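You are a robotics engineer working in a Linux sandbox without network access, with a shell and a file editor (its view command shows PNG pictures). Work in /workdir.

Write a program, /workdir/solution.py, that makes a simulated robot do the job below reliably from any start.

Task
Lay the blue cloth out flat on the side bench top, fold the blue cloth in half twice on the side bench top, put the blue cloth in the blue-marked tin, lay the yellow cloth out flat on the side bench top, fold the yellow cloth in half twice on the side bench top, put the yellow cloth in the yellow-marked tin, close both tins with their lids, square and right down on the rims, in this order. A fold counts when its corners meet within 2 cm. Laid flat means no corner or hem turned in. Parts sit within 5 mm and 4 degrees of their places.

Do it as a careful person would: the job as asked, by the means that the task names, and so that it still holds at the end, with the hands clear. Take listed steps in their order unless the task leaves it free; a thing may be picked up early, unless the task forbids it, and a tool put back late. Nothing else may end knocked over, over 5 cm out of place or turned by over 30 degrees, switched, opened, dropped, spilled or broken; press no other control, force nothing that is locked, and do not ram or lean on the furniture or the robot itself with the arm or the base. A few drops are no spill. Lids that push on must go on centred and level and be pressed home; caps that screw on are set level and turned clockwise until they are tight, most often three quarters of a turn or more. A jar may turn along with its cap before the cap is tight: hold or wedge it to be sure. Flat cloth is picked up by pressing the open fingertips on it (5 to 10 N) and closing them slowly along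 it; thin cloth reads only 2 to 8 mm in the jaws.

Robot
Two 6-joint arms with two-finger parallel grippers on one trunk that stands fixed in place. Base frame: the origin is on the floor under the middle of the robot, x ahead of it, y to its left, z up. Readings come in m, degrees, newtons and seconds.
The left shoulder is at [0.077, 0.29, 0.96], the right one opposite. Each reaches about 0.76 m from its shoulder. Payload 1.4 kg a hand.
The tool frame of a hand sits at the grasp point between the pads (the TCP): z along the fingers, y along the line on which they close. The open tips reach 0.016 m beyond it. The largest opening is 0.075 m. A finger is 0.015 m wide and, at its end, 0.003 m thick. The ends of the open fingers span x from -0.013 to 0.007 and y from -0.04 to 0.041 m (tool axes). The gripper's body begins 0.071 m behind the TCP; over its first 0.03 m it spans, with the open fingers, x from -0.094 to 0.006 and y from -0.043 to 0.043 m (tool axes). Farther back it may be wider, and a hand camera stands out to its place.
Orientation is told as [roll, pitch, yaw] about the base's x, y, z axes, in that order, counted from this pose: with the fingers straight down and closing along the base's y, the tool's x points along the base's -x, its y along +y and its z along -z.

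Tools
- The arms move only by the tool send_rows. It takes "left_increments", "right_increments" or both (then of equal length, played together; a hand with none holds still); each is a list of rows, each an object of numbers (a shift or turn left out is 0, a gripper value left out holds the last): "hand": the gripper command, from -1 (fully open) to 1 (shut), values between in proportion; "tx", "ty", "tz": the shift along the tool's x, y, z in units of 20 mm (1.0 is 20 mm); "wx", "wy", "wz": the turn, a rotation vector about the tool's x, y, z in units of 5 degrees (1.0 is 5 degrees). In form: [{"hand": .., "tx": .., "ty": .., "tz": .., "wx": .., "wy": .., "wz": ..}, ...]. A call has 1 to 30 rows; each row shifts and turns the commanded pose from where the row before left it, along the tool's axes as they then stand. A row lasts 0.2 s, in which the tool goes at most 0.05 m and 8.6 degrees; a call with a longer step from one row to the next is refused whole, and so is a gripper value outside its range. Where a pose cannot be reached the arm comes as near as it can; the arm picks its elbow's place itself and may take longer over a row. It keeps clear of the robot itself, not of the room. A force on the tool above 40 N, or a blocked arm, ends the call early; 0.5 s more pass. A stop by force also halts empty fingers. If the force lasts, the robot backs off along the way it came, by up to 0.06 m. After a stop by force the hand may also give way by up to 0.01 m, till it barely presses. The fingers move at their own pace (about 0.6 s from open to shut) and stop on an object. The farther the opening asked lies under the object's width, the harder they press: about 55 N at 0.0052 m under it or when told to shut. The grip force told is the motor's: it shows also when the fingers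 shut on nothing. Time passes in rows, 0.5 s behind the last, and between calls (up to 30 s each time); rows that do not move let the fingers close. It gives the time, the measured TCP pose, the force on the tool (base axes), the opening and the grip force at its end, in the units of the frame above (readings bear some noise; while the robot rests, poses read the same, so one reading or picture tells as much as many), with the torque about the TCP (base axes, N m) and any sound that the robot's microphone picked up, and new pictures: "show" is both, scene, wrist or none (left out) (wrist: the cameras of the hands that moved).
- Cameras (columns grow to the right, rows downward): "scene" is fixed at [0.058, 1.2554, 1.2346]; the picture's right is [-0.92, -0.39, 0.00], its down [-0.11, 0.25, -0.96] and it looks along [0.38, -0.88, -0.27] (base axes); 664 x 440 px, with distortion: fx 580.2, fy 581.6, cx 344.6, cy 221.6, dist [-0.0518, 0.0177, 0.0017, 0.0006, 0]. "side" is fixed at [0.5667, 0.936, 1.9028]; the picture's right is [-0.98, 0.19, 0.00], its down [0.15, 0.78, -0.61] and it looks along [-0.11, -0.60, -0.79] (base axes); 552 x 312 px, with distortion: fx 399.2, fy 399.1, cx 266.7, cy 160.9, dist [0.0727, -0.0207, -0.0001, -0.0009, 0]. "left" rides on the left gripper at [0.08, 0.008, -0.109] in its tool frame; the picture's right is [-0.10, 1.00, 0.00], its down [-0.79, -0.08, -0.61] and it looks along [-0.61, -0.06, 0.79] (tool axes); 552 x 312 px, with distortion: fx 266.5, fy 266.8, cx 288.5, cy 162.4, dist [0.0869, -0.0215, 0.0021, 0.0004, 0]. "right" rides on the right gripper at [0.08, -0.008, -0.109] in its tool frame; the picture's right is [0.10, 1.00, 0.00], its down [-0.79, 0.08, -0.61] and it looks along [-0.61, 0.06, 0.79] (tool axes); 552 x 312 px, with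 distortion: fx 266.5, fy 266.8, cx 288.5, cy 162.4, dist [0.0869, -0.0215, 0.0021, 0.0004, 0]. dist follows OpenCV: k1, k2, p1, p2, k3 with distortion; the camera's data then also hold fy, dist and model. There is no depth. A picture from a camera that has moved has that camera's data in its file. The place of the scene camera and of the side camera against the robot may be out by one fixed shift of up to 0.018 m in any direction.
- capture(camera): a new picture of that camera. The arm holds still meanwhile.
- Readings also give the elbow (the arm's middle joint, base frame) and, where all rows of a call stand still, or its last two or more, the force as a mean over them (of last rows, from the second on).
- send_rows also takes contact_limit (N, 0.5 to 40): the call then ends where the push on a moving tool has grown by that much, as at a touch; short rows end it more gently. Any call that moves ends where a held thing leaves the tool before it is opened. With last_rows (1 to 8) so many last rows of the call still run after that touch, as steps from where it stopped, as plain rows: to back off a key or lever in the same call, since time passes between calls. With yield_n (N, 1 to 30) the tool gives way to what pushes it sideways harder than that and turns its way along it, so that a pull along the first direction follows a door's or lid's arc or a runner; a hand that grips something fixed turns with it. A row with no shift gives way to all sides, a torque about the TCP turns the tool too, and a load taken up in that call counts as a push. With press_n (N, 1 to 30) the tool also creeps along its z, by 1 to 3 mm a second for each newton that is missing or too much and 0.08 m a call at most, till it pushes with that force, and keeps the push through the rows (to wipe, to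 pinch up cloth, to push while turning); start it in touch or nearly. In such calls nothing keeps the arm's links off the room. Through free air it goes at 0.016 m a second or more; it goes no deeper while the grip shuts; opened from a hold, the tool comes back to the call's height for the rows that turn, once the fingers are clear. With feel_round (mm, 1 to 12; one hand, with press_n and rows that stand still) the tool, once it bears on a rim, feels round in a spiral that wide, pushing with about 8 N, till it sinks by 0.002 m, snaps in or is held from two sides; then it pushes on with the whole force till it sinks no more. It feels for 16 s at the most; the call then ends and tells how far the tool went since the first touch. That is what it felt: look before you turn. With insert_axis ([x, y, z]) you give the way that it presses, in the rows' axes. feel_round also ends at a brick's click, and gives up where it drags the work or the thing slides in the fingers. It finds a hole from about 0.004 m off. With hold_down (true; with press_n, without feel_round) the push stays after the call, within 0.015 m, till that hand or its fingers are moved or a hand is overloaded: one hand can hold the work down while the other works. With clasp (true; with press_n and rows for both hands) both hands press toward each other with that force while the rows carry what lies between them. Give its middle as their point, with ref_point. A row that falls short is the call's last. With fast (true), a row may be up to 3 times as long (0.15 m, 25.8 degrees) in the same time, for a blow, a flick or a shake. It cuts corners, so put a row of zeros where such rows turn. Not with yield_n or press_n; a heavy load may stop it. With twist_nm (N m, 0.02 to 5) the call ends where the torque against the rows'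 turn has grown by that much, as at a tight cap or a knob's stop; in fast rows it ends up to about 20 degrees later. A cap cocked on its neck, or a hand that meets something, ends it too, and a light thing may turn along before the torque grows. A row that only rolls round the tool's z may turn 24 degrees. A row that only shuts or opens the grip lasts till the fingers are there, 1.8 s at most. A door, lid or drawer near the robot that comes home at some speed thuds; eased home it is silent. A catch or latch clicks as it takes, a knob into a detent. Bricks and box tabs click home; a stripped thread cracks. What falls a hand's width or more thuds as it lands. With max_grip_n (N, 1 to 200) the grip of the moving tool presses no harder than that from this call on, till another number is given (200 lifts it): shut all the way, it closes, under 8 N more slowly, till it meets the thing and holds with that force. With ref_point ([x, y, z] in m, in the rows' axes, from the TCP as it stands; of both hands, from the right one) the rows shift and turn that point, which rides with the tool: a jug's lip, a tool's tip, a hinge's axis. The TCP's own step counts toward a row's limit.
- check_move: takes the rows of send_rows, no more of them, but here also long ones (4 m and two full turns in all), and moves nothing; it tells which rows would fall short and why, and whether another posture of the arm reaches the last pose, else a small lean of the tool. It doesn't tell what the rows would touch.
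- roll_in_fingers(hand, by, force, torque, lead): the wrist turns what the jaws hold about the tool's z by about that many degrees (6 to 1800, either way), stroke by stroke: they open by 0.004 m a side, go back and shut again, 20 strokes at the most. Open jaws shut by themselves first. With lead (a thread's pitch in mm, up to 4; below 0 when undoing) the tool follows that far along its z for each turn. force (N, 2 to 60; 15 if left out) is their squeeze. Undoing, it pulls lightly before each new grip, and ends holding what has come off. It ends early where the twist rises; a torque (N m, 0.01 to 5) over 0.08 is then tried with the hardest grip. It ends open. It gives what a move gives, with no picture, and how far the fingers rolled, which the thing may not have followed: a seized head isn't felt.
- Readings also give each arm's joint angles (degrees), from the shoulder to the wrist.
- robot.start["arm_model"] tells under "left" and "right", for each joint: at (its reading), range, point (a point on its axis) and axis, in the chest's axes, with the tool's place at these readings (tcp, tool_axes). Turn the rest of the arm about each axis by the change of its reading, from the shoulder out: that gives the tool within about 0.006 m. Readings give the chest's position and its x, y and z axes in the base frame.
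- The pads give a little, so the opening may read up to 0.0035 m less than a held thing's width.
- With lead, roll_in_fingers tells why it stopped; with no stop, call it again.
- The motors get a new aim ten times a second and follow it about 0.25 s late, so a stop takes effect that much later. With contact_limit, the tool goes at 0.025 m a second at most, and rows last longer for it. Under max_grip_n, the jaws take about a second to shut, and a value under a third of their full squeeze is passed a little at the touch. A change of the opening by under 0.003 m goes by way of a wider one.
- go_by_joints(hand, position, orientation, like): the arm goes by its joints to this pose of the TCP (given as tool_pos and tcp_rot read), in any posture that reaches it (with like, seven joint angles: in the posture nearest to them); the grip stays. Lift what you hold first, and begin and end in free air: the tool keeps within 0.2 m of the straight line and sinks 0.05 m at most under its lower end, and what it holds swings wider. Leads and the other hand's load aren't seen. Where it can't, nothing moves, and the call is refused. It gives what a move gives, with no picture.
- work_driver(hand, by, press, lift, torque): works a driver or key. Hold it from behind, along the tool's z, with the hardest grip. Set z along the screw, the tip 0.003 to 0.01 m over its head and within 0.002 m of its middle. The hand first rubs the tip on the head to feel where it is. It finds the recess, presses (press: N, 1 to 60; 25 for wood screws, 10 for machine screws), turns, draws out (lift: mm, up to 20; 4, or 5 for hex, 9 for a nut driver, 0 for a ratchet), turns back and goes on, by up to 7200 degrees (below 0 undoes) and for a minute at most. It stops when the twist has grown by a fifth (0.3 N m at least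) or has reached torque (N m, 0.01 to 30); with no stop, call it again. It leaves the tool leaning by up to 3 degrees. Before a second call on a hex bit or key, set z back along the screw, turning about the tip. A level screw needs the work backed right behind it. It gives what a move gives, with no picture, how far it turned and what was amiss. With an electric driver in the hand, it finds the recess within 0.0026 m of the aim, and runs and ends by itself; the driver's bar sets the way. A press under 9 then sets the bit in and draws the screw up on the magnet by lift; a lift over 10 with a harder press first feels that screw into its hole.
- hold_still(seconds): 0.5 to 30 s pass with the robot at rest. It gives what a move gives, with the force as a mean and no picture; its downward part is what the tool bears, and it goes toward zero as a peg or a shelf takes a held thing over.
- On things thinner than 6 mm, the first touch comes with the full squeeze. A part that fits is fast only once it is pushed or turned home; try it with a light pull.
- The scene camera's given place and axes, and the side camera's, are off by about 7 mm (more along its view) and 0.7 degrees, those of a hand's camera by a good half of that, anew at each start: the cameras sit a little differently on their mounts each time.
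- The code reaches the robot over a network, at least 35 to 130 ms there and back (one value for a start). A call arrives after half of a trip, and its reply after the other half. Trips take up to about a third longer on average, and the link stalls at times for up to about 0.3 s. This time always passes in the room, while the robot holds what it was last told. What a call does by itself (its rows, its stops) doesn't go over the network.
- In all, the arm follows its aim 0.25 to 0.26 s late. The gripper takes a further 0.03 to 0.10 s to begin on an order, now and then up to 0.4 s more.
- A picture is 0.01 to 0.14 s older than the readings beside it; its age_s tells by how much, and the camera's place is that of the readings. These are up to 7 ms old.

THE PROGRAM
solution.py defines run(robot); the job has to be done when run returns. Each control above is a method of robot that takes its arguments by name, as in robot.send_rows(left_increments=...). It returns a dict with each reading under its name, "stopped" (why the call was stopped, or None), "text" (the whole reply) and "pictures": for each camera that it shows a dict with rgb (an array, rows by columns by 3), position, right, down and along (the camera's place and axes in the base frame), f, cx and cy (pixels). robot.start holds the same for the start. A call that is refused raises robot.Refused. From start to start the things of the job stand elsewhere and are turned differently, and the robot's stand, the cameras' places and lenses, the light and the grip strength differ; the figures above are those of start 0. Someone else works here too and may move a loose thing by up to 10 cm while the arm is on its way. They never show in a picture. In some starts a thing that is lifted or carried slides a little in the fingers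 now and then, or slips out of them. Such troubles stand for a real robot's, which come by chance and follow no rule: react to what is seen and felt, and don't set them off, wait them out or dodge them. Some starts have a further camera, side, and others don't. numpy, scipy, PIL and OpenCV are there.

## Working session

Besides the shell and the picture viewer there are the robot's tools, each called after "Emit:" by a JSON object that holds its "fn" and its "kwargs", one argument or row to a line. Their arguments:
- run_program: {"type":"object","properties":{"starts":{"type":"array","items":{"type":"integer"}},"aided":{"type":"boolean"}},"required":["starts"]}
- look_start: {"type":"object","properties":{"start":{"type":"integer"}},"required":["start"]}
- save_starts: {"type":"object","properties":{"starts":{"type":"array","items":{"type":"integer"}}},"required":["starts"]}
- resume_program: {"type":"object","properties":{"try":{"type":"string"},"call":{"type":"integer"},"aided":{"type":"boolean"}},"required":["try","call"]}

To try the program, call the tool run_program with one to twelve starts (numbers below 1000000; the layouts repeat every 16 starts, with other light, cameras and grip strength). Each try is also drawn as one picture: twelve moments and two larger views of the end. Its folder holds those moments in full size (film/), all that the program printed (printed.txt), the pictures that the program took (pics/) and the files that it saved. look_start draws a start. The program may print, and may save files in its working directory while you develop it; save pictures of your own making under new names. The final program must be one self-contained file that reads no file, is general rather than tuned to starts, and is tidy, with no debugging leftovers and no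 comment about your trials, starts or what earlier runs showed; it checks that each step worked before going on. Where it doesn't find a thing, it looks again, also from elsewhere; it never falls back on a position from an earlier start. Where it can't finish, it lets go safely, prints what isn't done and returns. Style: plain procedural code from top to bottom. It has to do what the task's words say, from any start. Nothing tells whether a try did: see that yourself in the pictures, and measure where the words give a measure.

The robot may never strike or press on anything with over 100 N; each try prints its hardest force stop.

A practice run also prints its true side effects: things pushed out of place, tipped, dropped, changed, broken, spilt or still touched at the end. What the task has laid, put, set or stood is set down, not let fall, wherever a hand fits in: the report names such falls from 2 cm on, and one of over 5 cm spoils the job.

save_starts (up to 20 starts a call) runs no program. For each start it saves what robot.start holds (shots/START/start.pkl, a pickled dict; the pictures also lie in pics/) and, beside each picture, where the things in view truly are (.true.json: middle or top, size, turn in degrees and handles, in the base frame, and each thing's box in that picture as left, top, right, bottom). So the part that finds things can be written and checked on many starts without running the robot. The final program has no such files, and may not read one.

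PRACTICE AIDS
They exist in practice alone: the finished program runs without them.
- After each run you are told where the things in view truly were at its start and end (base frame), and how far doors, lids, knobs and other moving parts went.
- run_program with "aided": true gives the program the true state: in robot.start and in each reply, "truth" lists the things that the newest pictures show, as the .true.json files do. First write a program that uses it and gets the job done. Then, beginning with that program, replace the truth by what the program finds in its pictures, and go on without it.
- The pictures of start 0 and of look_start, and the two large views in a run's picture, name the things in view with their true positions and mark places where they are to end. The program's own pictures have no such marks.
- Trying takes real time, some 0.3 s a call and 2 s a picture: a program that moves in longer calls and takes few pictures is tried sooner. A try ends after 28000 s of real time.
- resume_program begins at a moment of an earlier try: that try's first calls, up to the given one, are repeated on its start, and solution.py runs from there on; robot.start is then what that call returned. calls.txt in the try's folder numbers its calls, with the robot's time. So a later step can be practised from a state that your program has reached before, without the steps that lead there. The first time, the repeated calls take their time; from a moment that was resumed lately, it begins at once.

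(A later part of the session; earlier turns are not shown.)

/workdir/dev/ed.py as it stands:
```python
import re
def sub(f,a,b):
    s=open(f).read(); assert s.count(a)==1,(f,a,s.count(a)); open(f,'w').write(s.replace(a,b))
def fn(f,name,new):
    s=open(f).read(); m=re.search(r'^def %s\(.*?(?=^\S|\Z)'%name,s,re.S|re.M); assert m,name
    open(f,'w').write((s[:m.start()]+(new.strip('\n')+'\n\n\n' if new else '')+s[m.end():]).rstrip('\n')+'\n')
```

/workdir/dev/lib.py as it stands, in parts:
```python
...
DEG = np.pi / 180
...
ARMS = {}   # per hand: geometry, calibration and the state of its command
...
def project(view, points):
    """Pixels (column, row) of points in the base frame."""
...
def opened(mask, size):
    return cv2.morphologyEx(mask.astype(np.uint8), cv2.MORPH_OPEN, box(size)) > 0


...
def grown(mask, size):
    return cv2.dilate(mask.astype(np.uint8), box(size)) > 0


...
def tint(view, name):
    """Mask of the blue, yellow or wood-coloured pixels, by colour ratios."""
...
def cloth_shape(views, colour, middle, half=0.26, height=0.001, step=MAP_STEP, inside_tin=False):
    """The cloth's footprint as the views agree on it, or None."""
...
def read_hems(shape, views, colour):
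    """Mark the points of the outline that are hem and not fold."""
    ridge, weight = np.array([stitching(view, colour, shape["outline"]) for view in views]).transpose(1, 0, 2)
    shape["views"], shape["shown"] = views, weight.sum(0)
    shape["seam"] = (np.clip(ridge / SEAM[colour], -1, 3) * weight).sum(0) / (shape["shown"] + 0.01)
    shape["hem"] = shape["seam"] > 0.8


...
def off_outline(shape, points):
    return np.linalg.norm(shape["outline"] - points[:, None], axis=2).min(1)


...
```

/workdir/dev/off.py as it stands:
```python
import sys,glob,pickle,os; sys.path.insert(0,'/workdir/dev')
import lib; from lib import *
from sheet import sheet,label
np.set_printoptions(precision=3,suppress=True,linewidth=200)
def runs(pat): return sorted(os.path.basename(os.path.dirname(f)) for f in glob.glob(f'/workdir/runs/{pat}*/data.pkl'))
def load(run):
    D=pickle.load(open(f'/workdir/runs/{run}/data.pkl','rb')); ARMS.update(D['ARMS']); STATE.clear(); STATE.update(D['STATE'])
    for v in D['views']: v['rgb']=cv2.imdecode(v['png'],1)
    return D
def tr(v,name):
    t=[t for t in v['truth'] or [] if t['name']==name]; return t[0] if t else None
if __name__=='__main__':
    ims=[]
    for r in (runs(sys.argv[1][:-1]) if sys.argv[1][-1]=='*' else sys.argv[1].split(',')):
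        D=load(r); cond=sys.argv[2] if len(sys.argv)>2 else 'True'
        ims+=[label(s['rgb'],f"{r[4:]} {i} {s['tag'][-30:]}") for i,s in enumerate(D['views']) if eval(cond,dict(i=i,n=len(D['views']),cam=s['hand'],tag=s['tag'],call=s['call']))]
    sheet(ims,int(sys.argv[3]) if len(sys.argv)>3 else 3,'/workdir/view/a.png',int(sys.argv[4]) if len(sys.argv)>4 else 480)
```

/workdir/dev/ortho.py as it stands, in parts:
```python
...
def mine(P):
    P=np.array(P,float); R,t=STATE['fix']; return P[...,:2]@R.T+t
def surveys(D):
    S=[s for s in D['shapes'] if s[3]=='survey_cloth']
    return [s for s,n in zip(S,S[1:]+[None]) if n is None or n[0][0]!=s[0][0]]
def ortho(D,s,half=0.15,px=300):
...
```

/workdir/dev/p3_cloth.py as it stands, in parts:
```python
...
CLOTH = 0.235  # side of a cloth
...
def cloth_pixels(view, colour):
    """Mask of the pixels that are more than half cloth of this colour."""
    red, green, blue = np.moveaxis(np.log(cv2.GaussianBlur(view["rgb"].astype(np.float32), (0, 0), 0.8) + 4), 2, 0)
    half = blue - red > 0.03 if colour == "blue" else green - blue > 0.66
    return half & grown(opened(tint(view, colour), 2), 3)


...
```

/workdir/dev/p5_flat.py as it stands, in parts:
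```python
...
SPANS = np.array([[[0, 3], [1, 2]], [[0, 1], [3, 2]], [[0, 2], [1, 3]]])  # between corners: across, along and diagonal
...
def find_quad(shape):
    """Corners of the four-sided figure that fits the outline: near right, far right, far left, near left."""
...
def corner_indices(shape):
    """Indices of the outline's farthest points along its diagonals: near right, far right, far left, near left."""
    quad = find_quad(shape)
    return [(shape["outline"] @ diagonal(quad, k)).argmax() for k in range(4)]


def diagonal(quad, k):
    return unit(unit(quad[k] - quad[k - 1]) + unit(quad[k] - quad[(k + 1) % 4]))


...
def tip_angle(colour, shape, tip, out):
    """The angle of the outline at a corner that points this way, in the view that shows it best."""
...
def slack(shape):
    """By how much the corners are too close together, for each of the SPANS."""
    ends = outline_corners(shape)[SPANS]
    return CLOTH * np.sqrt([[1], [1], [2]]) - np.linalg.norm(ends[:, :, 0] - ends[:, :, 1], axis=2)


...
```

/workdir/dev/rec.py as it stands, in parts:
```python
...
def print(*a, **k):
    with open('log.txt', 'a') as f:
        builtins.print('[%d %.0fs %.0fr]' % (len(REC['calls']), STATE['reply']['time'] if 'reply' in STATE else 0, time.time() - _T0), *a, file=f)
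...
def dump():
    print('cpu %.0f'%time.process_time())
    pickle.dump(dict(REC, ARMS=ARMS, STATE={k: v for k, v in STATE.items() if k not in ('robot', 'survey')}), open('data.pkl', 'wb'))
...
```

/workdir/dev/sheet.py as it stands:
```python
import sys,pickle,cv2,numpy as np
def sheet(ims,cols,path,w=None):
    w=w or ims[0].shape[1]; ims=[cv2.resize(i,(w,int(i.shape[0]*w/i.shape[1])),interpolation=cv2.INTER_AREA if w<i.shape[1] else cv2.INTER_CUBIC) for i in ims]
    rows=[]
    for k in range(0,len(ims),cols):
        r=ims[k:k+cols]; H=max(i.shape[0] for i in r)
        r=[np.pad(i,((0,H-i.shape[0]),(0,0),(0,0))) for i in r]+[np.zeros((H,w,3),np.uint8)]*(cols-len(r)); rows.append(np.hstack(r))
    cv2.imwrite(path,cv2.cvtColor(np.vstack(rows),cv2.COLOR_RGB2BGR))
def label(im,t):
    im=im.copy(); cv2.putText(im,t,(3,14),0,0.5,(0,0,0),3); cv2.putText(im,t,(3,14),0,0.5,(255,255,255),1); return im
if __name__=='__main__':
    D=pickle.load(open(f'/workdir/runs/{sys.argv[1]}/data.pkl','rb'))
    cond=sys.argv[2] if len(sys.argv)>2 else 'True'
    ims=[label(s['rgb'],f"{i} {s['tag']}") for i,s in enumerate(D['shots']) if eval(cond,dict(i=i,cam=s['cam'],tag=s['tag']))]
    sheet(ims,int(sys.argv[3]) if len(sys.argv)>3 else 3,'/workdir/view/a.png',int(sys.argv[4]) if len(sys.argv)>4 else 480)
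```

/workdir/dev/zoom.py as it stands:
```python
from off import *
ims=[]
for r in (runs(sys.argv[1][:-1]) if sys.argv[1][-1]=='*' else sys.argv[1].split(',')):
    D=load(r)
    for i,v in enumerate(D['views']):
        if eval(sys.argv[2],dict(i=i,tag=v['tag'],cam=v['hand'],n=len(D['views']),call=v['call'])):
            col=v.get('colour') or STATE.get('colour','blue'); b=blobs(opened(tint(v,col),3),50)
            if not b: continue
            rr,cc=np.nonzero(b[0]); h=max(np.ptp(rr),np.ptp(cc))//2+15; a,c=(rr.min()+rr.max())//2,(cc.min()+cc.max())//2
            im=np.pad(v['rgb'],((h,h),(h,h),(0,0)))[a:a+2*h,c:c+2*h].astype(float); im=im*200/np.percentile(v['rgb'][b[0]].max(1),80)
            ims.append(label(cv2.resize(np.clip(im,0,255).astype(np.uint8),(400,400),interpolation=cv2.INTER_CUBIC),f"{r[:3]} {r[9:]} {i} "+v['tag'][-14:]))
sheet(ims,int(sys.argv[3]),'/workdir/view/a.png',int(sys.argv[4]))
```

```bash
cd /workdir/dev && cat > M <<'E'
#!/bin/bash
# M run starts... : compact chain log
R=$1; shift
for s in "$@"; do /workdir/dev/L ${R}_start$s "state|flat\?|plan|isn't|stroked|stance|swept|fold|extent|left behind|pinched|hang|\] in |stowed|\] tin|short: [^s]|short: stopped.*(force|robot)|Error|not done|NOTE" 170 | sed 's/state open/S/; s/the cloth isn.t where it was seen/ISNT/; s/plan: way/P/; s/array//g; s/{.kind.: 0}//' | awk '/ S 0\.[1-7]/{print $1,$2,$3; next}{print}' | tr '\n' '~' | sed 's/~\[[0-9]*\] \(P\|ISNT\)/ \1/g' | tr '~' '\n'; done
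E
chmod +x M; ./M 066 16 18 19 21 26
```

```text
== 066_start16
[80] S 0.3
[105] S 0.39 P 1 cost 6.7 yaws [-50 37.]  ISNT
[134] S 0.38 P -1 cost 12.2 yaws [ 44 -39.] 
[176] S 0.49 P 1 cost 2.1 yaws [-50 38.] 
[234] S 0.95 top 13 sides [240 238 233 238.] diag [338 333.] z [1 1 1 2.]
[234] flat? area 0.99 hem 0.83 -0.8 [ 2 7 15 8 13 10.] [128 107 106 102.] [ 3 0.3 -0.2 3 ] P -1 cost 1.6 yaws [ 48 -46.] {'kind': 1}
[276] S 0.91 top 14 sides [212 154 206 237.] diag [284 281.] z [1 1 1 2.]
[276] flat? area 0.96 hem 0.90 0.2 [29 4 46 12 32 34.] [168 105 110 158.] [0.3 1.8 2.2 1 ] P 1 cost 1.7 yaws [-50 37.] {'kind': 2}
[323] S 0.95 top 16 sides [235 220 238 237.] diag [334 323.] z [1 1 1 3.]
[323] flat? area 1.00 hem 0.87 -0.2 [23 6 16 7 23 14.] [133 104 114 99.] [-0.8 0.8 2 2.9] P 1 cost 1.4 yaws [-49 38.] {'kind': 3}
[368] S 0.95 top 16 sides [235 223 238 238.] diag [338 322.] z [1 1 1 2.]
[368] flat? area 1.00 hem 0.90 0.2 [15 5 12 8 21 7.] [ 88 172 97 126.] [0 2 0.6 2.8] P 1 cost 3.2 yaws [-47 -33.] {'flip': True} ISNT
== 066_start18
[80] S 0.31
[110] S 0.41 P -1 cost 8.3 yaws [ 52 -26.] 
[158] S 0.52 P 1 cost 4.8 yaws [-39 41.] 
[220] S 0.91 top 19 sides [233 217 190 238.] diag [327 290.] z [1 6 1 2.]
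[220] flat? area 0.92 hem 0.78 -0.8 [ 2 2 61 8 28 24.] [130 112 107 102.] [-0.4 -0.1 1.6 2.9] P 1 cost 2.8 yaws [-49 -8.] {'kind': 1}
[267] S 0.96 top 13 sides [236 228 238 236.] diag [328 335.] z [1 8 5 3.]
[267] flat? area 1.00 hem 0.95 0.4 [-3 15 4 13 15 7.] [ 71 103 130 121.] [ 2.6 1.3 -0 2.9] P -1 cost 0.9 yaws [ 42 -47.] {'kind': 2}
[322] S 0.89 top 18 sides [237 235 209 167.] diag [252 335.] z [8 1 1 1.]
[322] flat? area 0.93 hem 0.82 -0.2 [-0 6 62 2 42 9.] [172 118 115 107.] [-0.1 -0.8 2 2.7] P 1 cost 3.5 yaws [-47 -14.] {'kind': 3}
[370] S 0.88 top 25 sides [184 239 244 220.] diag [323 300.] z [ 1 1 13 1.]
[370] flat? area 0.90 hem 0.81 -0.2 [25 22 46 8 46 26.] [164 168 107 88.] [ 0.2 -0.4 1.2 3 ] P 1 cost 2.4 yaws [-41 -2.] {'flip': True}
[427] S 0.64
[427] flat? area 0.64 hem 0.63 -0.1 [-14 21 134 69 84 51.] [123 129 163 101.] [ 0.2 0.9 2 -0.3]
[439] swept 2 left gap 0.0 tilt 0.1 outer 28,3.6 inner 28,3.6 F -3,0 T 0.04
[454] S 0.64
[454] flat? area 0.65 hem 0.65 -0.2 [-15 9 128 67 77 43.] [ 89 134 128 117.] [-0 1.5 2.7 0.3]
== 066_start19
[80] S 0.39 ISNT
[96] S 0.39 ISNT
[112] S 0.39 ISNT
[128] S 0.39 ISNT
[144] S 0.39
[175] S 0.24
[203] S 0.45 P -1 cost 11.5 yaws [ 42 -35.] 
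[246] S 0.47 P 1 cost 9.6 yaws [-51 46.] 
[286] S 0.97 top 11 sides [235 239 240 243.] diag [343 334.] z [ 1 11 1 2.]
[286] flat? area 1.00 hem 0.93 0.5 [-3 3 -5 11 3 1.] [ 99 123 22 109.] [2.6 1.1 0.9 2.7]
[299] stroked ('r', ([0.32, 0.15]), 21, ' 7,3.4 F -4,4') ('l', ([0.53, 0.14]), 21, ' 6,-0.8 F -6,5 ')
[315] S 0.98 top 11 sides [246 235 239 246.] diag [345 337.] z [ 1 11 1 1.]
[315] flat? area 1.03 hem 0.95 0.6 [-3 4 0 -4 -2 0.] [102 91 91 104.] [3 0.8 2.9 3 ]
[354] hang pairs 16 [261,160,29]+[-16,-2,2] 19 [271,-76,32]+[-16,-9,-3] top 150 0.11 [262,151,138]1.8 [262,-75,140]1.5
[359] fold1 pairs 11 [344,160,1]+[-10,-4,0] 13 [340,-83,1]+[-5,-6,10] top 18 0.48
[374] extent [250 124.] area 0.51
[386] pinched pairs 9 [342,139,1]+[-9,-3,0] 14 [339,-70,1]+[-4,6,12] top 34 0.43 [383,31,9]7.3
[389] hang all 38 at [338,140] [[9,7,11],[2,2,18],[-13,-19,29],[2,11,15]] top 149 0.09 [372,136,128]7.3
[393] fold2 all 34 at [336,94] [[5,10,3],[11,4,4],[-13,-20,1],[-2,6,3]] top 28 0.28
[404] extent [127 132.] area 0.29
[416] pinched all 44 at [336,112] [[7,14,6],[14,9,6],[-18,-20,1],[-3,-3,2]] top 26 0.26 [370,4,12]1.8
[418] left behind: cloth 0.00 bare 1.00 gap 1.8
[420] hang all 124 at [546,-100] [[-8,35,1],[55,34,9],[-36,-44,40],[-11,-25,39]] top 161 0.17 [559,-152,146]1.8
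[423] in pairs 72 [575,-62,1]+[67,-27,3] 24 [524,-142,20]+[-18,-5,-15] top 55 0.31 [557,-248,13]1.8
[427] stowed pairs 75 [575,-61,1]+[69,-30,5] 23 [522,-142,21]+[-16,-5,-16] top 54 0.32
[427] tin [ 585 -211.]
== 066_start21
[80] S 0.3
[108] S 0.41 P -1 cost 10.5 yaws [ 41 -50.]  ISNT
[124] S 0.41 P 1 cost 11.4 yaws [-39 51.]  ISNT
[156] S 0.37 P 1 cost 11.8 yaws [ 4 45.]  ISNT
[189] S 0.39 P 1 cost 13.8 yaws [-43 40.] 
[232] S 0.38 P -1 cost 11.9 yaws [ 26 -48.]  ISNT
[276] S 0.4 P 1 cost 12.2 yaws [-49 40.]  ISNT
[307] S 0.41 P 1 cost 8.0 yaws [-52 46.]  ISNT
[323] S 0.41 P 1 cost 11.4 yaws [-53 45.]  ISNT
[339] S 0.41 P -1 cost 10.2 yaws [ 14 -45.] 
[385] S 0.5 P 1 cost 5.1 yaws [-37 38.]  ISNT
== 066_start26
[80] S 0.26
[122] S 0.35 P -1 cost 12.5 yaws [ 47 -40.] 
[183] S 0.55 P 1 cost 7.4 yaws [-39 55.] 
[199] move cut short: out of reach
[200] move cut short: out of reach
[202] move cut short: out of reach
[203] move cut short: out of reach
[217] S 0.58 P 1 cost 9.4 yaws [-41 53.] 
[228] move cut short: out of reach
[229] move cut short: out of reach
[230] move cut short: out of reach
[232] move cut short: out of reach
[247] S 0.58 P 1 cost 11.7 yaws [-48 31.] 
[293] S 0.56 P -1 cost 2.6 yaws [ 34 -55.]  ISNT
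[336] S 0.56 P -1 cost 5.9 yaws [ 31 -43.] 
[392] S 0.97 top 13 sides [236 234 226 233.] diag [323 334.] z [13 9 1 1.]
[392] flat? area 1.01 hem 0.93 0.5 [ 1 0 4 23 8 12.] [138 70 102 120.] [2.8 0.8 2.1 1.4]
[402] stroked ('r', ([0.31, 0.12]), 27, ' 7,0.1 F -4,3') ('l', ([0.5 , 0.12]), 27, ' 11,0.2 F -5,6')
[418] S 0.96 top 13 sides [237 234 233 239.] diag [328 339.] z [13 9 1 1.]
[418] flat? area 1.02 hem 0.98 1.2 [ 3 -1 3 3 1 5.] [140 85 102 117.] [2.6 2.1 2.6 3 ]
[454] hang pairs 34 [249,126,31]+[-6,33,-1] 112 [273,-102,96]+[-6,59,-95] top 145 0.15 [259,152,134]1.7 [261,-82,139]1.5
[459] fold1 pairs 57 [322,121,1]+[6,57,0] 114 [409,-106,1]+[-73,88,0] top 18 0.57
[474] extent [157 282.] area 0.59
[485] pinched pairs 50 [320,96,1]+[-14,48,6] 114 [384,-95,1]+[-48,103,0] top 32 0.47 [345,48,12]2.9
[488] hang all 93 at [359,127] [[29,-48,1],[-18,18,39],[-12,20,19],[0,10,67]] top 144 0.15 [374,131,125]2.9
[492] fold2 all 63 at [347,64] [[31,-4,1],[-32,-2,1],[-3,29,2],[5,-23,3]] top 34 0.28
[503] extent [152 124.] area 0.28
[515] pinched all 66 at [339,76] [[36,3,1],[-30,0,3],[-10,13,8],[5,-17,2]] top 35 0.26 [369,-5,7]1.7
[517] left behind: cloth 0.00 bare 1.00 gap 1.7
[519] hang pairs 65 [524,-88,1]+[65,-6,0] 14 [452,-179,56]+[7,11,-4] top 168 0.15 [503,-158,151]1.7
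[522] in pairs 95 [502,-89,9]+[90,0,29] 17 [461,-171,5]+[-10,11,8] top 70 0.28 [503,-254,17]1.7
[526] stowed pairs 89 [501,-91,8]+[86,3,24] 14 [458,-168,5]+[-8,7,9] top 68 0.3
[526] tin [ 527 -219.]
```

```bash
cd /workdir/dev && grep -E "MARK|state|fold|stowed|cpu" ../runs/066_start19/log.txt | cut -c1-40 | tr '\n' ';'; echo; ./L 056 "fold1|fold2|stowed|\] hang" 130; nproc; which gcc g++ cc clang; python3 -c "import mujoco" 2>&1 | tail -1; python3 -c "import numba" 2>&1 | tail -1
```

```text
[68 136s 213r] MARK cal 68;[80 150s 228r] state open 0.39 top 43 si;[96 176s 251r] state open 0.39 top 43 si;[112 201s 273r] state open 0.39 top 43 s;[128 230s 300r] state open 0.39 top 43 s;[144 254s 324r] state open 0.39 top 43 s;[175 322s 476r] state open 0.24 top 45 s;[203 374s 573r] state open 0.45 top 40 s;[246 449s 737r] state open 0.47 top 34 s;[286 523s 858r] state open 0.97 top 11 s;[315 572s 898r] state open 0.98 top 11 s;[316 573s 899r] MARK flat 316;[359 644s 1020r] fold1 pairs 11 [344,160;[374 665s 1038r] MARK fold1 374;[393 696s 1123r] fold2 all 34 at [336,94;[404 715s 1139r] MARK fold2 404;[427 757s 1225r] stowed pairs 75 [575,-6;[433 766s 1238r] MARK stowed 433;[433 766s 1238r] cpu 56;
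== 056_start0
[262] hang pairs 17 [256,192,36]+[-17,2,-2] 17 [264,-51,31]+[-11,12,5] top 155 0.09 [252,185,141]1.6 [251,-46,140]1.8
[268] fold1 pairs 5 [323,196,5]+[-3,1,4] 14 [334,-52,1]+[0,14,1] top 16 0.5
[298] fold2 all 21 at [322,193] [[2,-4,21],[4,4,18],[-3,0,4],[-3,-1,1]] top 39 0.26
[326] hang all 42 at [325,-93] [[4,22,65],[8,3,46],[-6,-12,42],[-6,-14,45]] top 163 0.1 [384,-99,139]2.3
[334] stowed all 24 at [331,-172] [[0,-13,25],[11,1,25],[-6,7,13],[-6,5,10]] top 28 0.26
== 056_start1
[383] hang pairs 5 [253,236,30]+[-1,-4,2] 21 [259,-1,40]+[-19,-4,-9] top 150 0.1 [253,236,138]1.7 [254,6,139]1.7
[389] fold1 pairs 2 [323,240,1]+[0,-1,2] 16 [344,-3,1]+[-16,-2,0] top 16 0.5
[423] fold2 all 22 at [329,238] [[-5,0,1],[13,-8,6],[0,10,10],[-7,-1,4]] top 34 0.27
[451] hang all 127 at [359,-16] [[-1,-70,35],[-29,-19,63],[8,52,3],[21,37,1]] top 162 0.15 [392,-51,142]9.2
[459] stowed all 117 at [380,-82] [[-8,-21,5],[-47,-47,5],[9,46,48],[47,22,15]] top 57 0.27
== 056_start2
[357] hang pairs 24 [268,203,31]+[-23,0,6] 13 [252,-26,42]+[3,-8,-10] top 153 0.09 [256,197,141]1.8 [257,-37,139]1.8
[363] fold1 pairs 8 [324,208,1]+[7,-1,3] 17 [340,-23,7]+[-14,-10,-3] top 15 0.49
[395] fold2 all 27 at [333,211] [[-6,8,1],[8,-14,11],[-1,0,23],[-1,7,4]] top 34 0.26
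[422] hang all 51 at [270,-89] [[-6,-17,48],[15,2,91],[-5,11,78],[-5,4,52]] top 178 0.09 [331,-97,145]2.3
[430] stowed all 40 at [275,-178] [[-6,14,5],[13,-21,11],[-6,-9,15],[-1,15,8]] top 31 0.27
== 056_start3
== 056_start4
== 056_start5
== 056_start6
== 056_start7
2
ModuleNotFoundError: No module named 'numba'which: no gcc in (/usr/local/sbin:/usr/local/bin:/usr/sbin:/usr/bin:/sbin:/bin)
which: no g++ in (/usr/local/sbin:/usr/local/bin:/usr/sbin:/usr/bin:/sbin:/bin)
which: no cc in (/usr/local/sbin:/usr/local/bin:/usr/sbin:/usr/bin:/sbin:/bin)
which: no clang in (/usr/local/sbin:/usr/local/bin:/usr/sbin:/usr/bin:/sbin:/bin)
```

```bash
cd /workdir/dev && python3 zoom.py 066_start19,066_start26 "cam=='scene' and tag in ('hang','fold1','pinched','fold2','in')" 8 200
```

```text
(no output)
```

View /workdir/view/a.png

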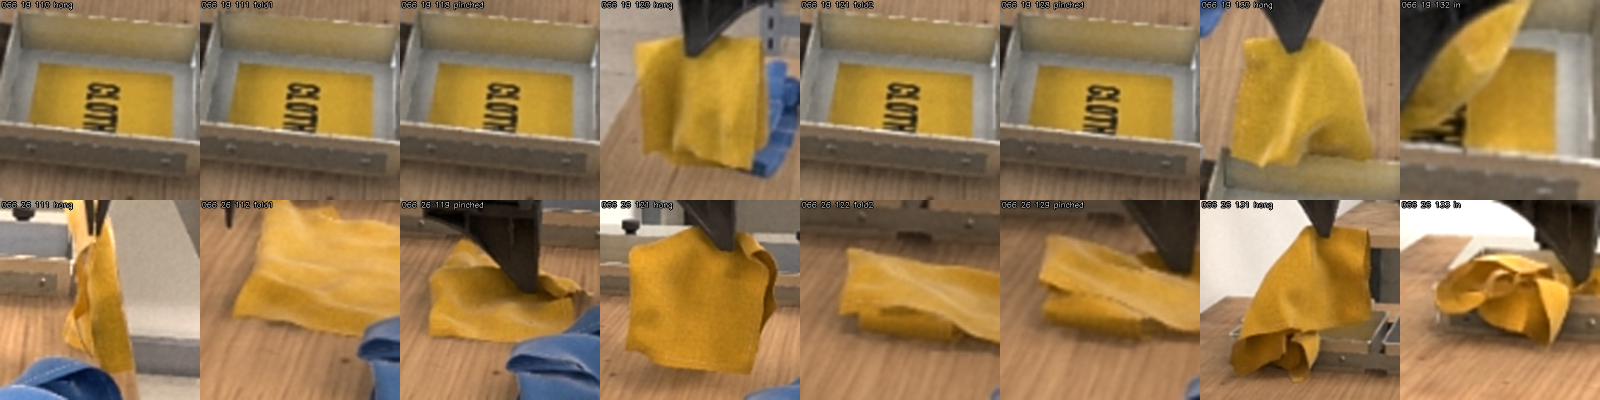

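```bash
cd /workdir/dev && ./L 066_start26 "" 170 | awk -F'[][]' '$2>=418 && $2<=460'; ./L 066_start19 "" 170 | awk -F'[][]' '($2>=80 && $2<=100) || ($2>=315 && $2<=390)'; python3 ortho.py '066:12' "i<12" 6 260
```

```text
[418] state open 0.96 top 13 sides [237 234 233 239.] diag [328 339.] z [13 9 1 1.]
[418] flat? area 1.02 hem 0.98 1.2 [ 3 -1 3 3 1 5.] [140 85 102 117.] [2.6 2.1 2.6 3 ]
[422] follow [0 0] 0.99
[428] follow [12 3] 0.83
[435] pinch left [0.41 0.13] yaw -88 lean 15 corner 2 off 104 gap 1.7 tilt 0.2 outer 0,2.1 inner 2,2.1 F -0,13 T 0.05
[436] pinch right [ 0.42 -0.1 ] yaw 91 lean 15 corner 0 off 92 gap 0.0 tilt -0.2 outer -2,-0.6 inner -2,-0.6 F 0,10 T -0.03
[443] follow [25 3] 0.88
[447] move cut short: stopped in row 20 (right hand): the held thing left the tool
[449] pinch right [ 0.45 -0.1 ] yaw 91 lean 15 corner 0 off 43 gap 1.5 tilt -0.9 outer -4,-1.3 inner -3,-1.3 F -3,8 T -0.04
[453] taut at 0.235 of 0.248
[454] hang pairs 34 [249,126,31]+[-6,33,-1] 112 [273,-102,96]+[-6,59,-95] top 145 0.15 [259,152,134]1.7 [261,-82,139]1.5
[459] fold1 pairs 57 [322,121,1]+[6,57,0] 114 [409,-106,1]+[-73,88,0] top 18 0.57
[80] state open 0.39 top 43 sides [203 64 175 100.] diag [231 169.] z [4 1 1 1.]
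[83] follow [12 16] 0.85
[83] the cloth isn't where it was seen
[96] state open 0.39 top 43 sides [203 64 175 100.] diag [231 169.] z [4 1 1 1.]
[99] follow [2 8] 0.94
[99] the cloth isn't where it was seen
[315] state open 0.98 top 11 sides [246 235 239 246.] diag [345 337.] z [ 1 11 1 1.]
[315] flat? area 1.03 hem 0.95 0.6 [-3 4 0 -4 -2 0.] [102 91 91 104.] [3 0.8 2.9 3 ]
[319] follow [ 2 -1] 0.98
[326] follow [ 0 -1] 0.98
[332] move cut short: stopped in row 12 (left hand): the held thing left the tool
[334] pinch left [0.43 0.16] yaw -93 lean 15 corner 3 off 118 gap 0.0 tilt -1.2 outer -6,0.4 inner -6,0.4 F -3,10 T -0.06
[335] pinch right [ 0.42 -0.08] yaw 89 lean 15 corner 1 off 99 gap 1.5 tilt -0.3 outer -0,2.9 inner 1,2.9 F 1,14 T 0.03
[343] follow [ 6 -7] 0.98
[349] pinch left [0.44 0.15] yaw -93 lean 15 corner 0 off 100 gap 1.8 tilt -0.6 outer -4,0.3 inner -2,0.3 F 0,12 T -0.05
[353] taut at 0.226 of 0.239
[354] hang pairs 16 [261,160,29]+[-16,-2,2] 19 [271,-76,32]+[-16,-9,-3] top 150 0.11 [262,151,138]1.8 [262,-75,140]1.5
[359] fold1 pairs 11 [344,160,1]+[-10,-4,0] 13 [340,-83,1]+[-5,-6,10] top 18 0.48
[374] extent [250 124.] area 0.51
[382] wedged 0.0085 47.2
[384] pinch left [0.39 0.03] yaw 1 lean 0 corner 2 off 108 gap 8.0 tilt 0.5 outer -2,-2.0 inner 6,-2.0 F -0,16 T -0.01
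[386] pinched pairs 9 [342,139,1]+[-9,-3,0] 14 [339,-70,1]+[-4,6,12] top 34 0.43 [383,31,9]7.3
[389] hang all 38 at [338,140] [[9,7,11],[2,2,18],[-13,-19,29],[2,11,15]] top 149 0.09 [372,136,128]7.3
```

View /workdir/view/a.png

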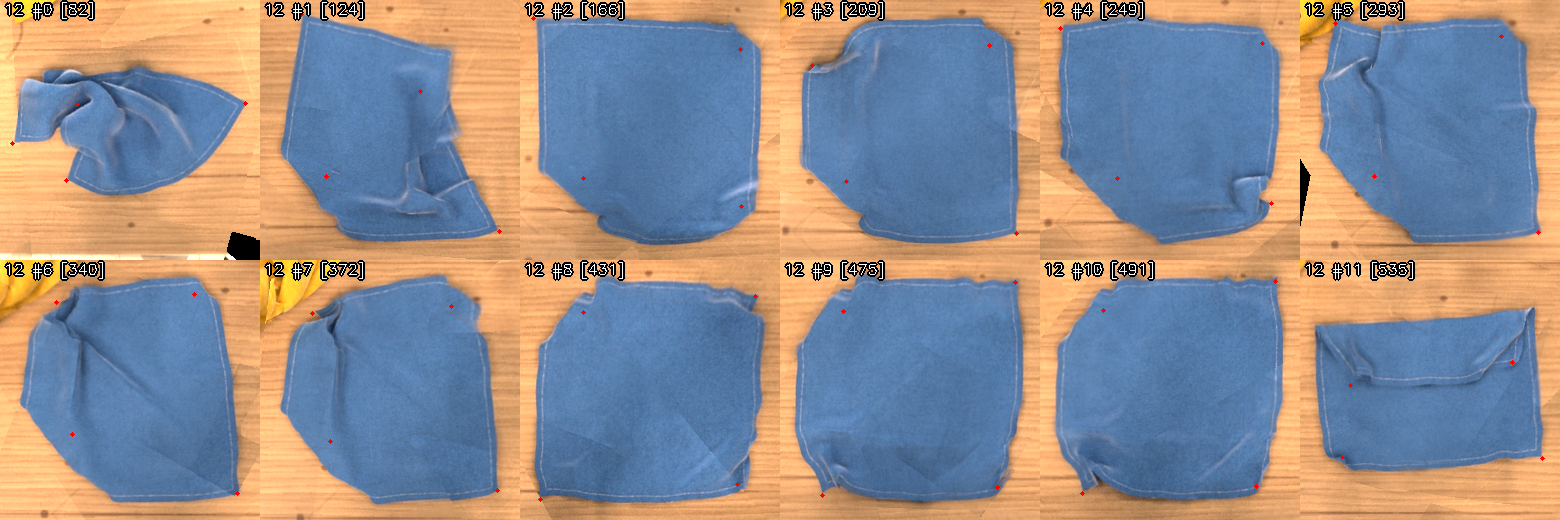

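```bash
cd /workdir/dev && cat > stat1.py <<'E'
from ortho import *
import re
out=[]
for r in runs(sys.argv[1]):
    D=load(r); S=surveys(D); log=open(f'/workdir/runs/{r}/log.txt').read().splitlines(); L=[(int(l[1:].split()[0]),l.split('] ',1)[1]) for l in log if l[0]=='[']
    prev=None
    for s in S:
        V=[D['views'][i] for i in s[0]]; col=s[1][0]; call=V[-1]['call']
        ev=[t for c,t in L if prev and prev[0]<c<=call]
        if prev and not any(t.startswith(('laid','  stroked','  pinch')) for t in ev): prev=(call,prev[1]); continue
        sh=cloth_shape(V,*s[1],**s[2]); t=[x for x in (tr(v,col+' cloth') for v in V) if x]
        if sh is None or not t: continue
        read_hems(sh,V,col); c=mine(t[-1]['own_corners']); d=off_outline(sh,c)*1e3; z=(np.array(t[-1]['own_corners'])[:,2]-.73)*1e3
        out.append(dict(run=r,call=call,ids=s[0],args=s[1:3],c=c,z=z,open=t[-1]['lies_open'],col=col,d=d))
        if any(t.startswith('laid') for t in ev):
            P={m[1]:(int(m[2]),int(m[3])) for t in ev if (m:=re.match(r'  pinch (\w+) .*corner (\d) off (\d+)',t))}; held={k:o for k,o in P.values()}
            pl=[t for t in ev if t.startswith('plan')][0]
            print(r[9:],call,'w'+pl.split()[2],pl[-3:-1],'%.2f'%t[-1]['lies_open'],' | '.join('%s %.0f>%.0f%s'%('H%d'%held[k] if k in held else 'b',prev[1][k],d[k],'^' if z[k]>2.5 else '') for k in range(4)))
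        prev=(call,d)
pickle.dump(out,open(f'/tmp/states_{sys.argv[1]}.pkl','wb'))
E
python3 stat1.py 066; cat ../runs/066*/log.txt | grep "  pinch" | awk '{for(i=1;i<=NF;i++){if($i=="lean")l=$(i+1); if($i=="gap")g=$(i+1)}; l=(l<8?0:(l<20?15:30)); n[l]++; if(g<0.5)m[l]++} END{for(k in n)print k,n[k],m[k]}'
```

```text
12 124 w-1  0 0.69 b 10>7 | b 30>24 | H11 5>6 | H56 6>21
12 166 w-1  0 0.87 b 7>7 | b 24>13 | H23 6>11 | H53 21>19
12 249 w-1  0 0.83 b 2>6^ | b 15>6 | H19 5>4 | H54 17>24
12 431 w1  0 0.88 b 10>7^ | H38 17>13^ | H15 3>6^ | b 19>3^
12 535 w-1 ue 0.67 H13 8>34 | b 14>3^ | b 3>6 | H16 2>25^
13 154 w-1  0 0.47 b 6>6 | b 26>2^ | H80 6>2^ | H20 3>5
13 203 w1  0 0.43 H11 6>4 | b 2>1 | b 2>6 | H12 5>6
13 244 w-1  0 0.41 H15 4>2^ | b 1>4 | b 6>2^ | H36 6>5
13 293 w1  0 0.72 b 2>3 | H4 4>12^ | H24 2>4 | b 5>2
13 409 w-1  0 0.89 b 23>6 | b 5>1^ | H23 3>12^ | H7 3>11^
13 511 w-1  2 0.94 b 3>7^ | b 2>4 | H21 6>3^ | H13 9>7^
14 247 w1  0 0.54 b 5>25 | H19 3>4 | b 1>7 | H29 12>21
14 317 w-1  0 0.88 b 37>2^ | H7 4>4 | H26 5>7^ | b 22>22
14 422 w-1  0 0.86 b 3>1^ | H22 0>3 | H25 8>7 | b 20>13
14 468 w-1  2 0.94 b 1>0^ | H17 3>3 | H15 7>7 | b 13>16
15 151 w1  0 0.67 b 8>46 | H74 33>6^ | b 3>4 | H26 4>16
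15 217 w-1  0 0.91 b 46>4^ | H16 6>4^ | H21 4>18 | b 16>2^
15 262 w1  1 0.95 H35 4>6^ | H12 4>6^ | b 18>6 | b 2>2^
15 306 w-1  2 0.97 b 6>5^ | b 6>5^ | H14 6>7 | H14 2>0^
15 382 w1 ue 0.75 H11 6>6^ | H16 5>14 | b 7>4^ | b 3>2
16 175 w-1  0 0.49 b 26>15 | H55 0>6^ | b 3>5 | H44 4>6^
16 233 w1  0 0.95 b 15>7 | b 6>3 | H14 5>10 | H15 6>11
16 275 w-1  1 0.91 H17 7>16 | H17 3>19 | b 10>5 | b 11>6
16 322 w1  2 0.95 b 16>7 | b 19>9 | H19 5>12 | H15 6>5^
16 367 w1  3 0.95 b 7>7 | b 9>7 | H9 12>7 | H19 5>7
18 157 w-1  0 0.52 H7 2>29 | b 7>2^ | b 25>8 | H26 8>5^
18 219 w1  0 0.91 b 29>7 | b 2>9^ | H12 8>12 | H12 5>8
18 266 w1  1 0.96 H21 7>16 | b 9>6^ | b 12>1^ | H26 8>5^
18 321 w-1  2 0.89 b 16>8^ | H14 6>7 | H16 1>35 | b 5>9
18 369 w1  3 0.88 H13 8>11 | H15 7>19 | b 35>6^ | b 9>3
18 426 w1 ue 0.64 b 11>12 | H25 19>41^ | H16 6>3^ | b 3>1^
19 245 w-1  0 0.47 b 46>5^ | H36 1>3^ | b 20>4 | H69 30>7^
19 285 w1  0 0.97 H25 5>9 | H17 3>2^ | b 4>5 | b 7>6
21 231 w1  0 0.38 b 20>4 | H15 2>5^ | H33 38>2 | b 8>10
21 384 w-1  0 0.50 H29 3>1 | b 1>0 | b 8>6 | H89 8>8^
26 182 w-1  0 0.55 b 6>1^ | H16 2>2^ | H38 26>2^ | b 34>5
26 292 w1  0 0.56 b 0>5 | H16 2>3^ | b 2>6 | H29 6>13^
26 391 w-1  0 0.97 b 9>2^ | H14 1>2^ | H1 8>14 | b 13>8
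4 214 w1  0 0.52 b 11>9 | H48 33>6^ | H38 25>2^ | b 2>28^
4 354 w-1  0 0.76 b 9>13 | H11 7>8^ | b 4>1^ | H34 27>4^
4 428 w1  0 0.93 b 16>4 | H12 5>1^ | H17 1>10 | b 13>8^
7 279 w-1  0 0.88 b 7>5 | b 45>12 | H45 4>11^ | H12 7>6
7 348 w-1  1 0.95 b 5>6^ | b 12>9 | H20 11>4 | H13 6>4
7 434 w-1  3 0.96 b 5>6 | b 9>8 | H11 3>5 | H12 3>5^
7 483 w-1 ue 0.74 b 6>5 | b 8>7^ | H16 5>12 | H15 5>11
0 142 27
15 21 5
30 23 2
```

```bash
cd /workdir/dev && cat > stat2.py <<'E'
from off import *
import re,collections
rows=[]
for pat in sys.argv[1:]:
  for r in runs(pat):
    D=pickle.load(open(f'/workdir/runs/{r}/data.pkl','rb')); C=D['calls']
    for l in open(f'/workdir/runs/{r}/log.txt'):
        m=re.match(r'\[(\d+) .*  pinch (\w+) .*yaw (\S+) lean (\S+) .* off (\S+) gap (\S+) tilt (\S+) outer \S+,(\S+) inner.* F \S+,(\S+)',l)
        if not m: continue
        k=int(m[1])-1; h=m[2]; stops=0
        while not ('approach' in C[k]['by'] and C[k]['name']=='send_rows'): stops+=bool(C[k]['out'].get('stopped')); k-=1
        rows.append((pat,r[9:],h,round(C[k]['out'][h+'_finger_gap']*1e3),float(m[4]),float(m[5]),float(m[6]),float(m[7]),float(m[8]),float(m[9]),stops,int(m[1])))
def tab(name,f):
    T=collections.defaultdict(list)
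    for x in rows: T[f(x)].append(x[6]<.5)
    print(name,' '.join(f'{k}:{sum(v)}/{len(v)}' for k,v in sorted(T.items())))
tab('run',lambda x:x[0]); tab('start',lambda x:x[0][1:]+'.'+x[1]+x[2][0]); tab('gap',lambda x:x[3]//3*3); tab('off',lambda x:min(x[5]//10*10,60) if x[5]==x[5] else -1); tab('tilt',lambda x:round(x[7])); tab('F',lambda x:x[9]//3*3); tab('stops',lambda x:x[10]); tab('hand',lambda x:x[2])
E
python3 stat2.py 056 066
```

```text
run 056:27/105 066:34/186
start 56.0l:3/7 56.0r:1/5 56.1l:1/7 56.1r:3/8 56.2l:0/5 56.2r:1/6 56.3l:2/6 56.3r:2/5 56.4l:4/9 56.4r:1/6 56.5l:2/12 56.5r:2/12 56.6l:2/4 56.6r:0/2 56.7l:0/5 56.7r:3/6 66.12l:4/14 66.12r:1/6 66.13l:2/12 66.13r:1/9 66.14l:1/12 66.14r:1/6 66.15l:0/6 66.15r:4/9 66.16l:1/9 66.16r:1/6 66.18l:1/8 66.18r:2/8 66.19l:1/7 66.19r:0/4 66.21l:2/10 66.21r:0/2 66.26l:3/11 66.26r:2/8 66.4l:1/11 66.4r:1/4 66.7l:0/7 66.7r:4/8 66.9l:1/9
gap 33:52/223 39:7/47 42:0/9 48:2/9 54:0/1 63:0/2
off 0.0:10/43 10.0:36/129 20.0:6/52 30.0:2/17 40.0:2/15 50.0:0/8 60.0:5/27
tilt -2:0/3 -1:12/34 0:37/184 1:9/48 2:3/13 3:0/1 6:0/5 7:0/1 8:0/2
F 0.0:0/5 3.0:2/10 6.0:8/44 9.0:36/173 12.0:12/44 15.0:1/11 18.0:2/4
stops 0:52/239 1:9/46 2:0/5 3:0/1
hand left:31/171 right:30/120
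```

```bash
cd /workdir/dev
cat > over.py <<'E'
from ortho import *
ims=[]
for spec in sys.argv[1].split(','):
    r,call=spec.split('@'); D=load(r[:3]+'_start'+r[4:]); s=min(surveys(D),key=lambda s:abs(D['views'][s[0][-1]]['call']-int(call)))
    px=int(sys.argv[3]); im,sh,V=ortho(D,s,px=px); mid=(sh['outline'].min(0)+sh['outline'].max(0))/2; half=min(.15,np.ptp(sh['outline'],axis=0).max()/2+0.02)
    for p in sh['outline'][::3]:
        a,b=px-1-(p-mid+half)/(2*half/px); cv2.circle(im,(int(round(b)),int(round(a))),0,(0,0,0),-1)
    ims.append(label(im,spec))
sheet(ims,int(sys.argv[2]),'/workdir/view/a.png',px)
E
python3 over.py 066:16@233,066:18@266,066:26@417,066:15@306,066:4@454,066:13@511,066:19@373,066:19@403 4 400
```

```text
(no output)
```

View /workdir/view/a.png

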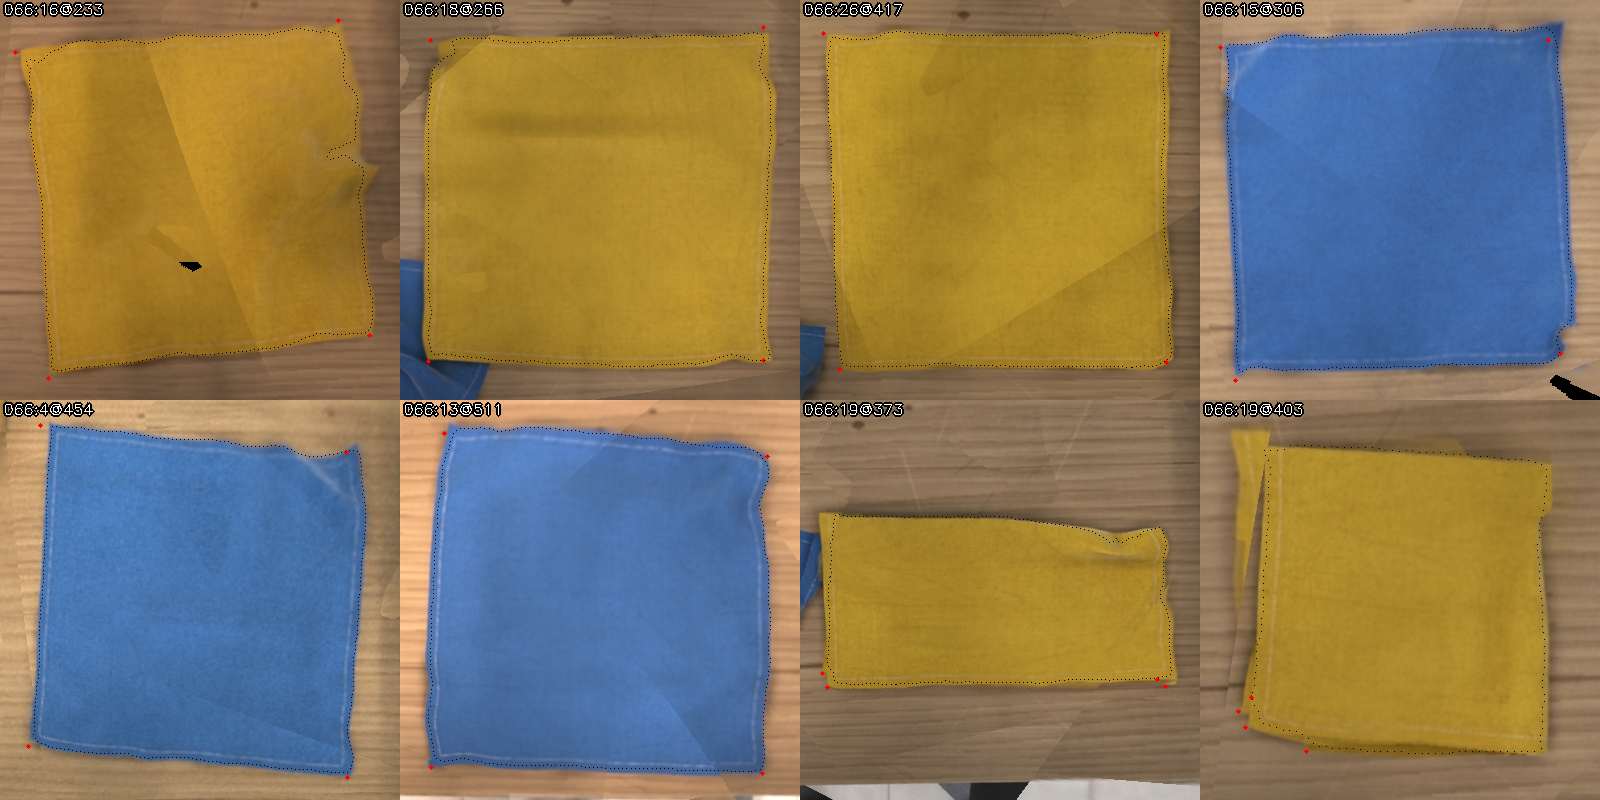

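```bash
cd /workdir/dev && python3 - <<'E'
from ortho import *
for r,call in (('16',233),('18',266),('26',417),('19',314),('21',384)):
    D=load('066_start'+r); s=min(surveys(D),key=lambda s:abs(D['views'][s[0][-1]]['call']-call))
    for i in s[0][1:5:3]:
        v=D['views'][i]; R,G,B=np.moveaxis(np.log(cv2.GaussianBlur(v["rgb"].astype(np.float32), (0, 0), 0.8) + 4), 2, 0)
        c=mine(tr(v,'yellow cloth')['own_corners']); m=np.zeros(R.shape,np.uint8); cv2.fillConvexPoly(m,project(v,np.c_[c.mean(0)+(c-c.mean(0))*.88,[.73]*4]).astype(np.int32),1); f=~grown(ARMS['left']['fingers'],9)
        w=tint(v,'wood')&~grown(m,41)&f; m=(m>0)&f
        print(r,'wood g-b',np.percentile((G-B)[w],[50,95,99.5]),'r-g %.2f'%np.median((R-G)[w]),'cloth',np.percentile((G-B)[m],[.2,1,5,50]),'r-g %.2f'%np.median((R-G)[m]),'| wood',np.percentile((2*G-B-R)[w],[50,95,99]),'cloth',np.percentile((2*G-B-R)[m],[.2,1,5,50]))
E
```

```text
16 wood g-b [0.299 0.331 0.573] r-g 0.26 cloth [0.81  0.891 0.982 1.125] r-g 0.29 | wood [0.037 0.118 0.298] cloth [0.525 0.609 0.699 0.837]
16 wood g-b [0.304 0.326 0.362] r-g 0.27 cloth [0.755 0.857 1.027 1.134] r-g 0.29 | wood [0.035 0.059 0.106] cloth [0.505 0.581 0.745 0.844]
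18 wood g-b [0.262 0.291 0.612] r-g 0.21 cloth [0.766 0.822 1.02  1.098] r-g 0.24 | wood [0.053 0.088 0.336] cloth [0.539 0.594 0.787 0.862]
18 wood g-b [0.253 0.287 0.563] r-g 0.20 cloth [0.783 0.87  0.939 1.044] r-g 0.23 | wood [0.047 0.099 0.259] cloth [0.563 0.646 0.71  0.811]
26 wood g-b [0.301 0.329 0.431] r-g 0.20 cloth [1.099 1.123 1.153 1.195] r-g 0.23 | wood [0.097 0.126 0.222] cloth [0.874 0.897 0.927 0.967]
26 wood g-b [0.303 0.327 0.44 ] r-g 0.20 cloth [0.998 1.032 1.09  1.153] r-g 0.23 | wood [0.099 0.122 0.204] cloth [0.785 0.815 0.869 0.925]
19 wood g-b [0.244 0.265 0.315] r-g 0.18 cloth [1.04  1.05  1.063 1.095] r-g 0.21 | wood [0.058 0.079 0.148] cloth [0.827 0.837 0.85  0.88 ]
19 wood g-b [0.247 0.269 0.353] r-g 0.19 cloth [0.788 0.83  0.89  1.056] r-g 0.21 | wood [0.061 0.083 0.184] cloth [0.599 0.636 0.692 0.84 ]
21 wood g-b [0.287 0.313 0.376] r-g 0.21 cloth [0.765 0.857 0.967 1.15 ] r-g 0.25 | wood [0.079 0.105 0.182] cloth [0.542 0.628 0.727 0.902]
21 wood g-b [0.291 0.326 0.493] r-g 0.21 cloth [0.926 1.031 1.125 1.19 ] r-g 0.26 | wood [0.084 0.114 0.15 ] cloth [0.689 0.784 0.874 0.933]
```

```bash
cd /workdir/dev && cp p4_hold.py ../old/p4_f.py && cp p5_flat.py ../old/p5_f.py && cp p6_fold.py ../old/p6_f.py && python3 - <<'E'
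from ed import *
sub('p3_cloth.py','''    half = blue - red > 0.03 if colour == "blue" else green - blue > 0.66
    return half & grown(opened(tint(view, colour), 2), 3)''','''    if colour == "blue":
        return (blue - red > 0.03) & grown(opened(tint(view, colour), 2), 3)
    wood = np.median(np.r_[0.3, (green - blue)[tint(view, "wood")][::10]])
    return (green - blue > wood + 0.24) & grown(opened(tint(view, colour), 2), 13)''')
E
python3 stat1.py 056 >/dev/null; cat > t_flat.py <<'E'
from ortho import *
rows=[]
for f in sys.argv[1:]:
  cur=None
  for s in pickle.load(open(f'/tmp/states_{f}.pkl','rb')):
    if s['open']<.9: continue
    if cur!=s['run']: D=load(cur:=s['run'])
    V=[D['views'][i] for i in s['ids']]; sh=cloth_shape(V,*s['args'][0],**s['args'][1]); read_hems(sh,V,s['col']); q=find_quad(sh); K=corner_indices(sh); oc=sh['outline'][K]
    o=[np.linalg.norm(s['c']-p,axis=1).argmin() for p in q]; c=s['c'][o]; z=s['z'][o]; e=c[SPANS]; ts=.24*np.sqrt([[1],[1],[2]])-np.linalg.norm(e[:,:,0]-e[:,:,1],axis=2)
    A=[tip_angle(s['col'],sh,oc[k],diagonal(q,k))/DEG for k in range(4)]; seams=[min(sh["seam"].take(k + way * np.arange(8, 30), mode="wrap").mean() for way in (1, -1)) for k in K]
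    I=lambda v,n=3:''.join('%*.0f'%(n,x) for x in np.ravel(v))
    rows.append((ts.max(),'%s:%-2s@%d %.2f T%s z%s | a%.2f S%s A%s seam%s'%(s['run'][:3],s['run'][9:],s['call'],s['open'],I(ts*1e3),I(z),sh['area']/CLOTH**2,I(slack(sh)*1e3),I(A,4),I(np.array(seams)*10))))
for r in sorted(rows): print(r[1])
E
python3 build.py lib; python3 t_flat.py 056 066
```

```text
Traceback (most recent call last):
  File "/workdir/dev/stat1.py", line 17, in <module>
    pl=[t for t in ev if t.startswith('plan')][0]
       ~~~~~~~~~~~~~~~~~~~~~~~~~~~~~~~~~~~~~~~^^^
IndexError: list index out of range
Traceback (most recent call last):
  File "/workdir/dev/t_flat.py", line 5, in <module>
    for s in pickle.load(open(f'/tmp/states_{f}.pkl','rb')):
                         ~~~~^^^^^^^^^^^^^^^^^^^^^^^^^^^^^
FileNotFoundError: [Errno 2] No such file or directory: '/tmp/states_056.pkl'
```

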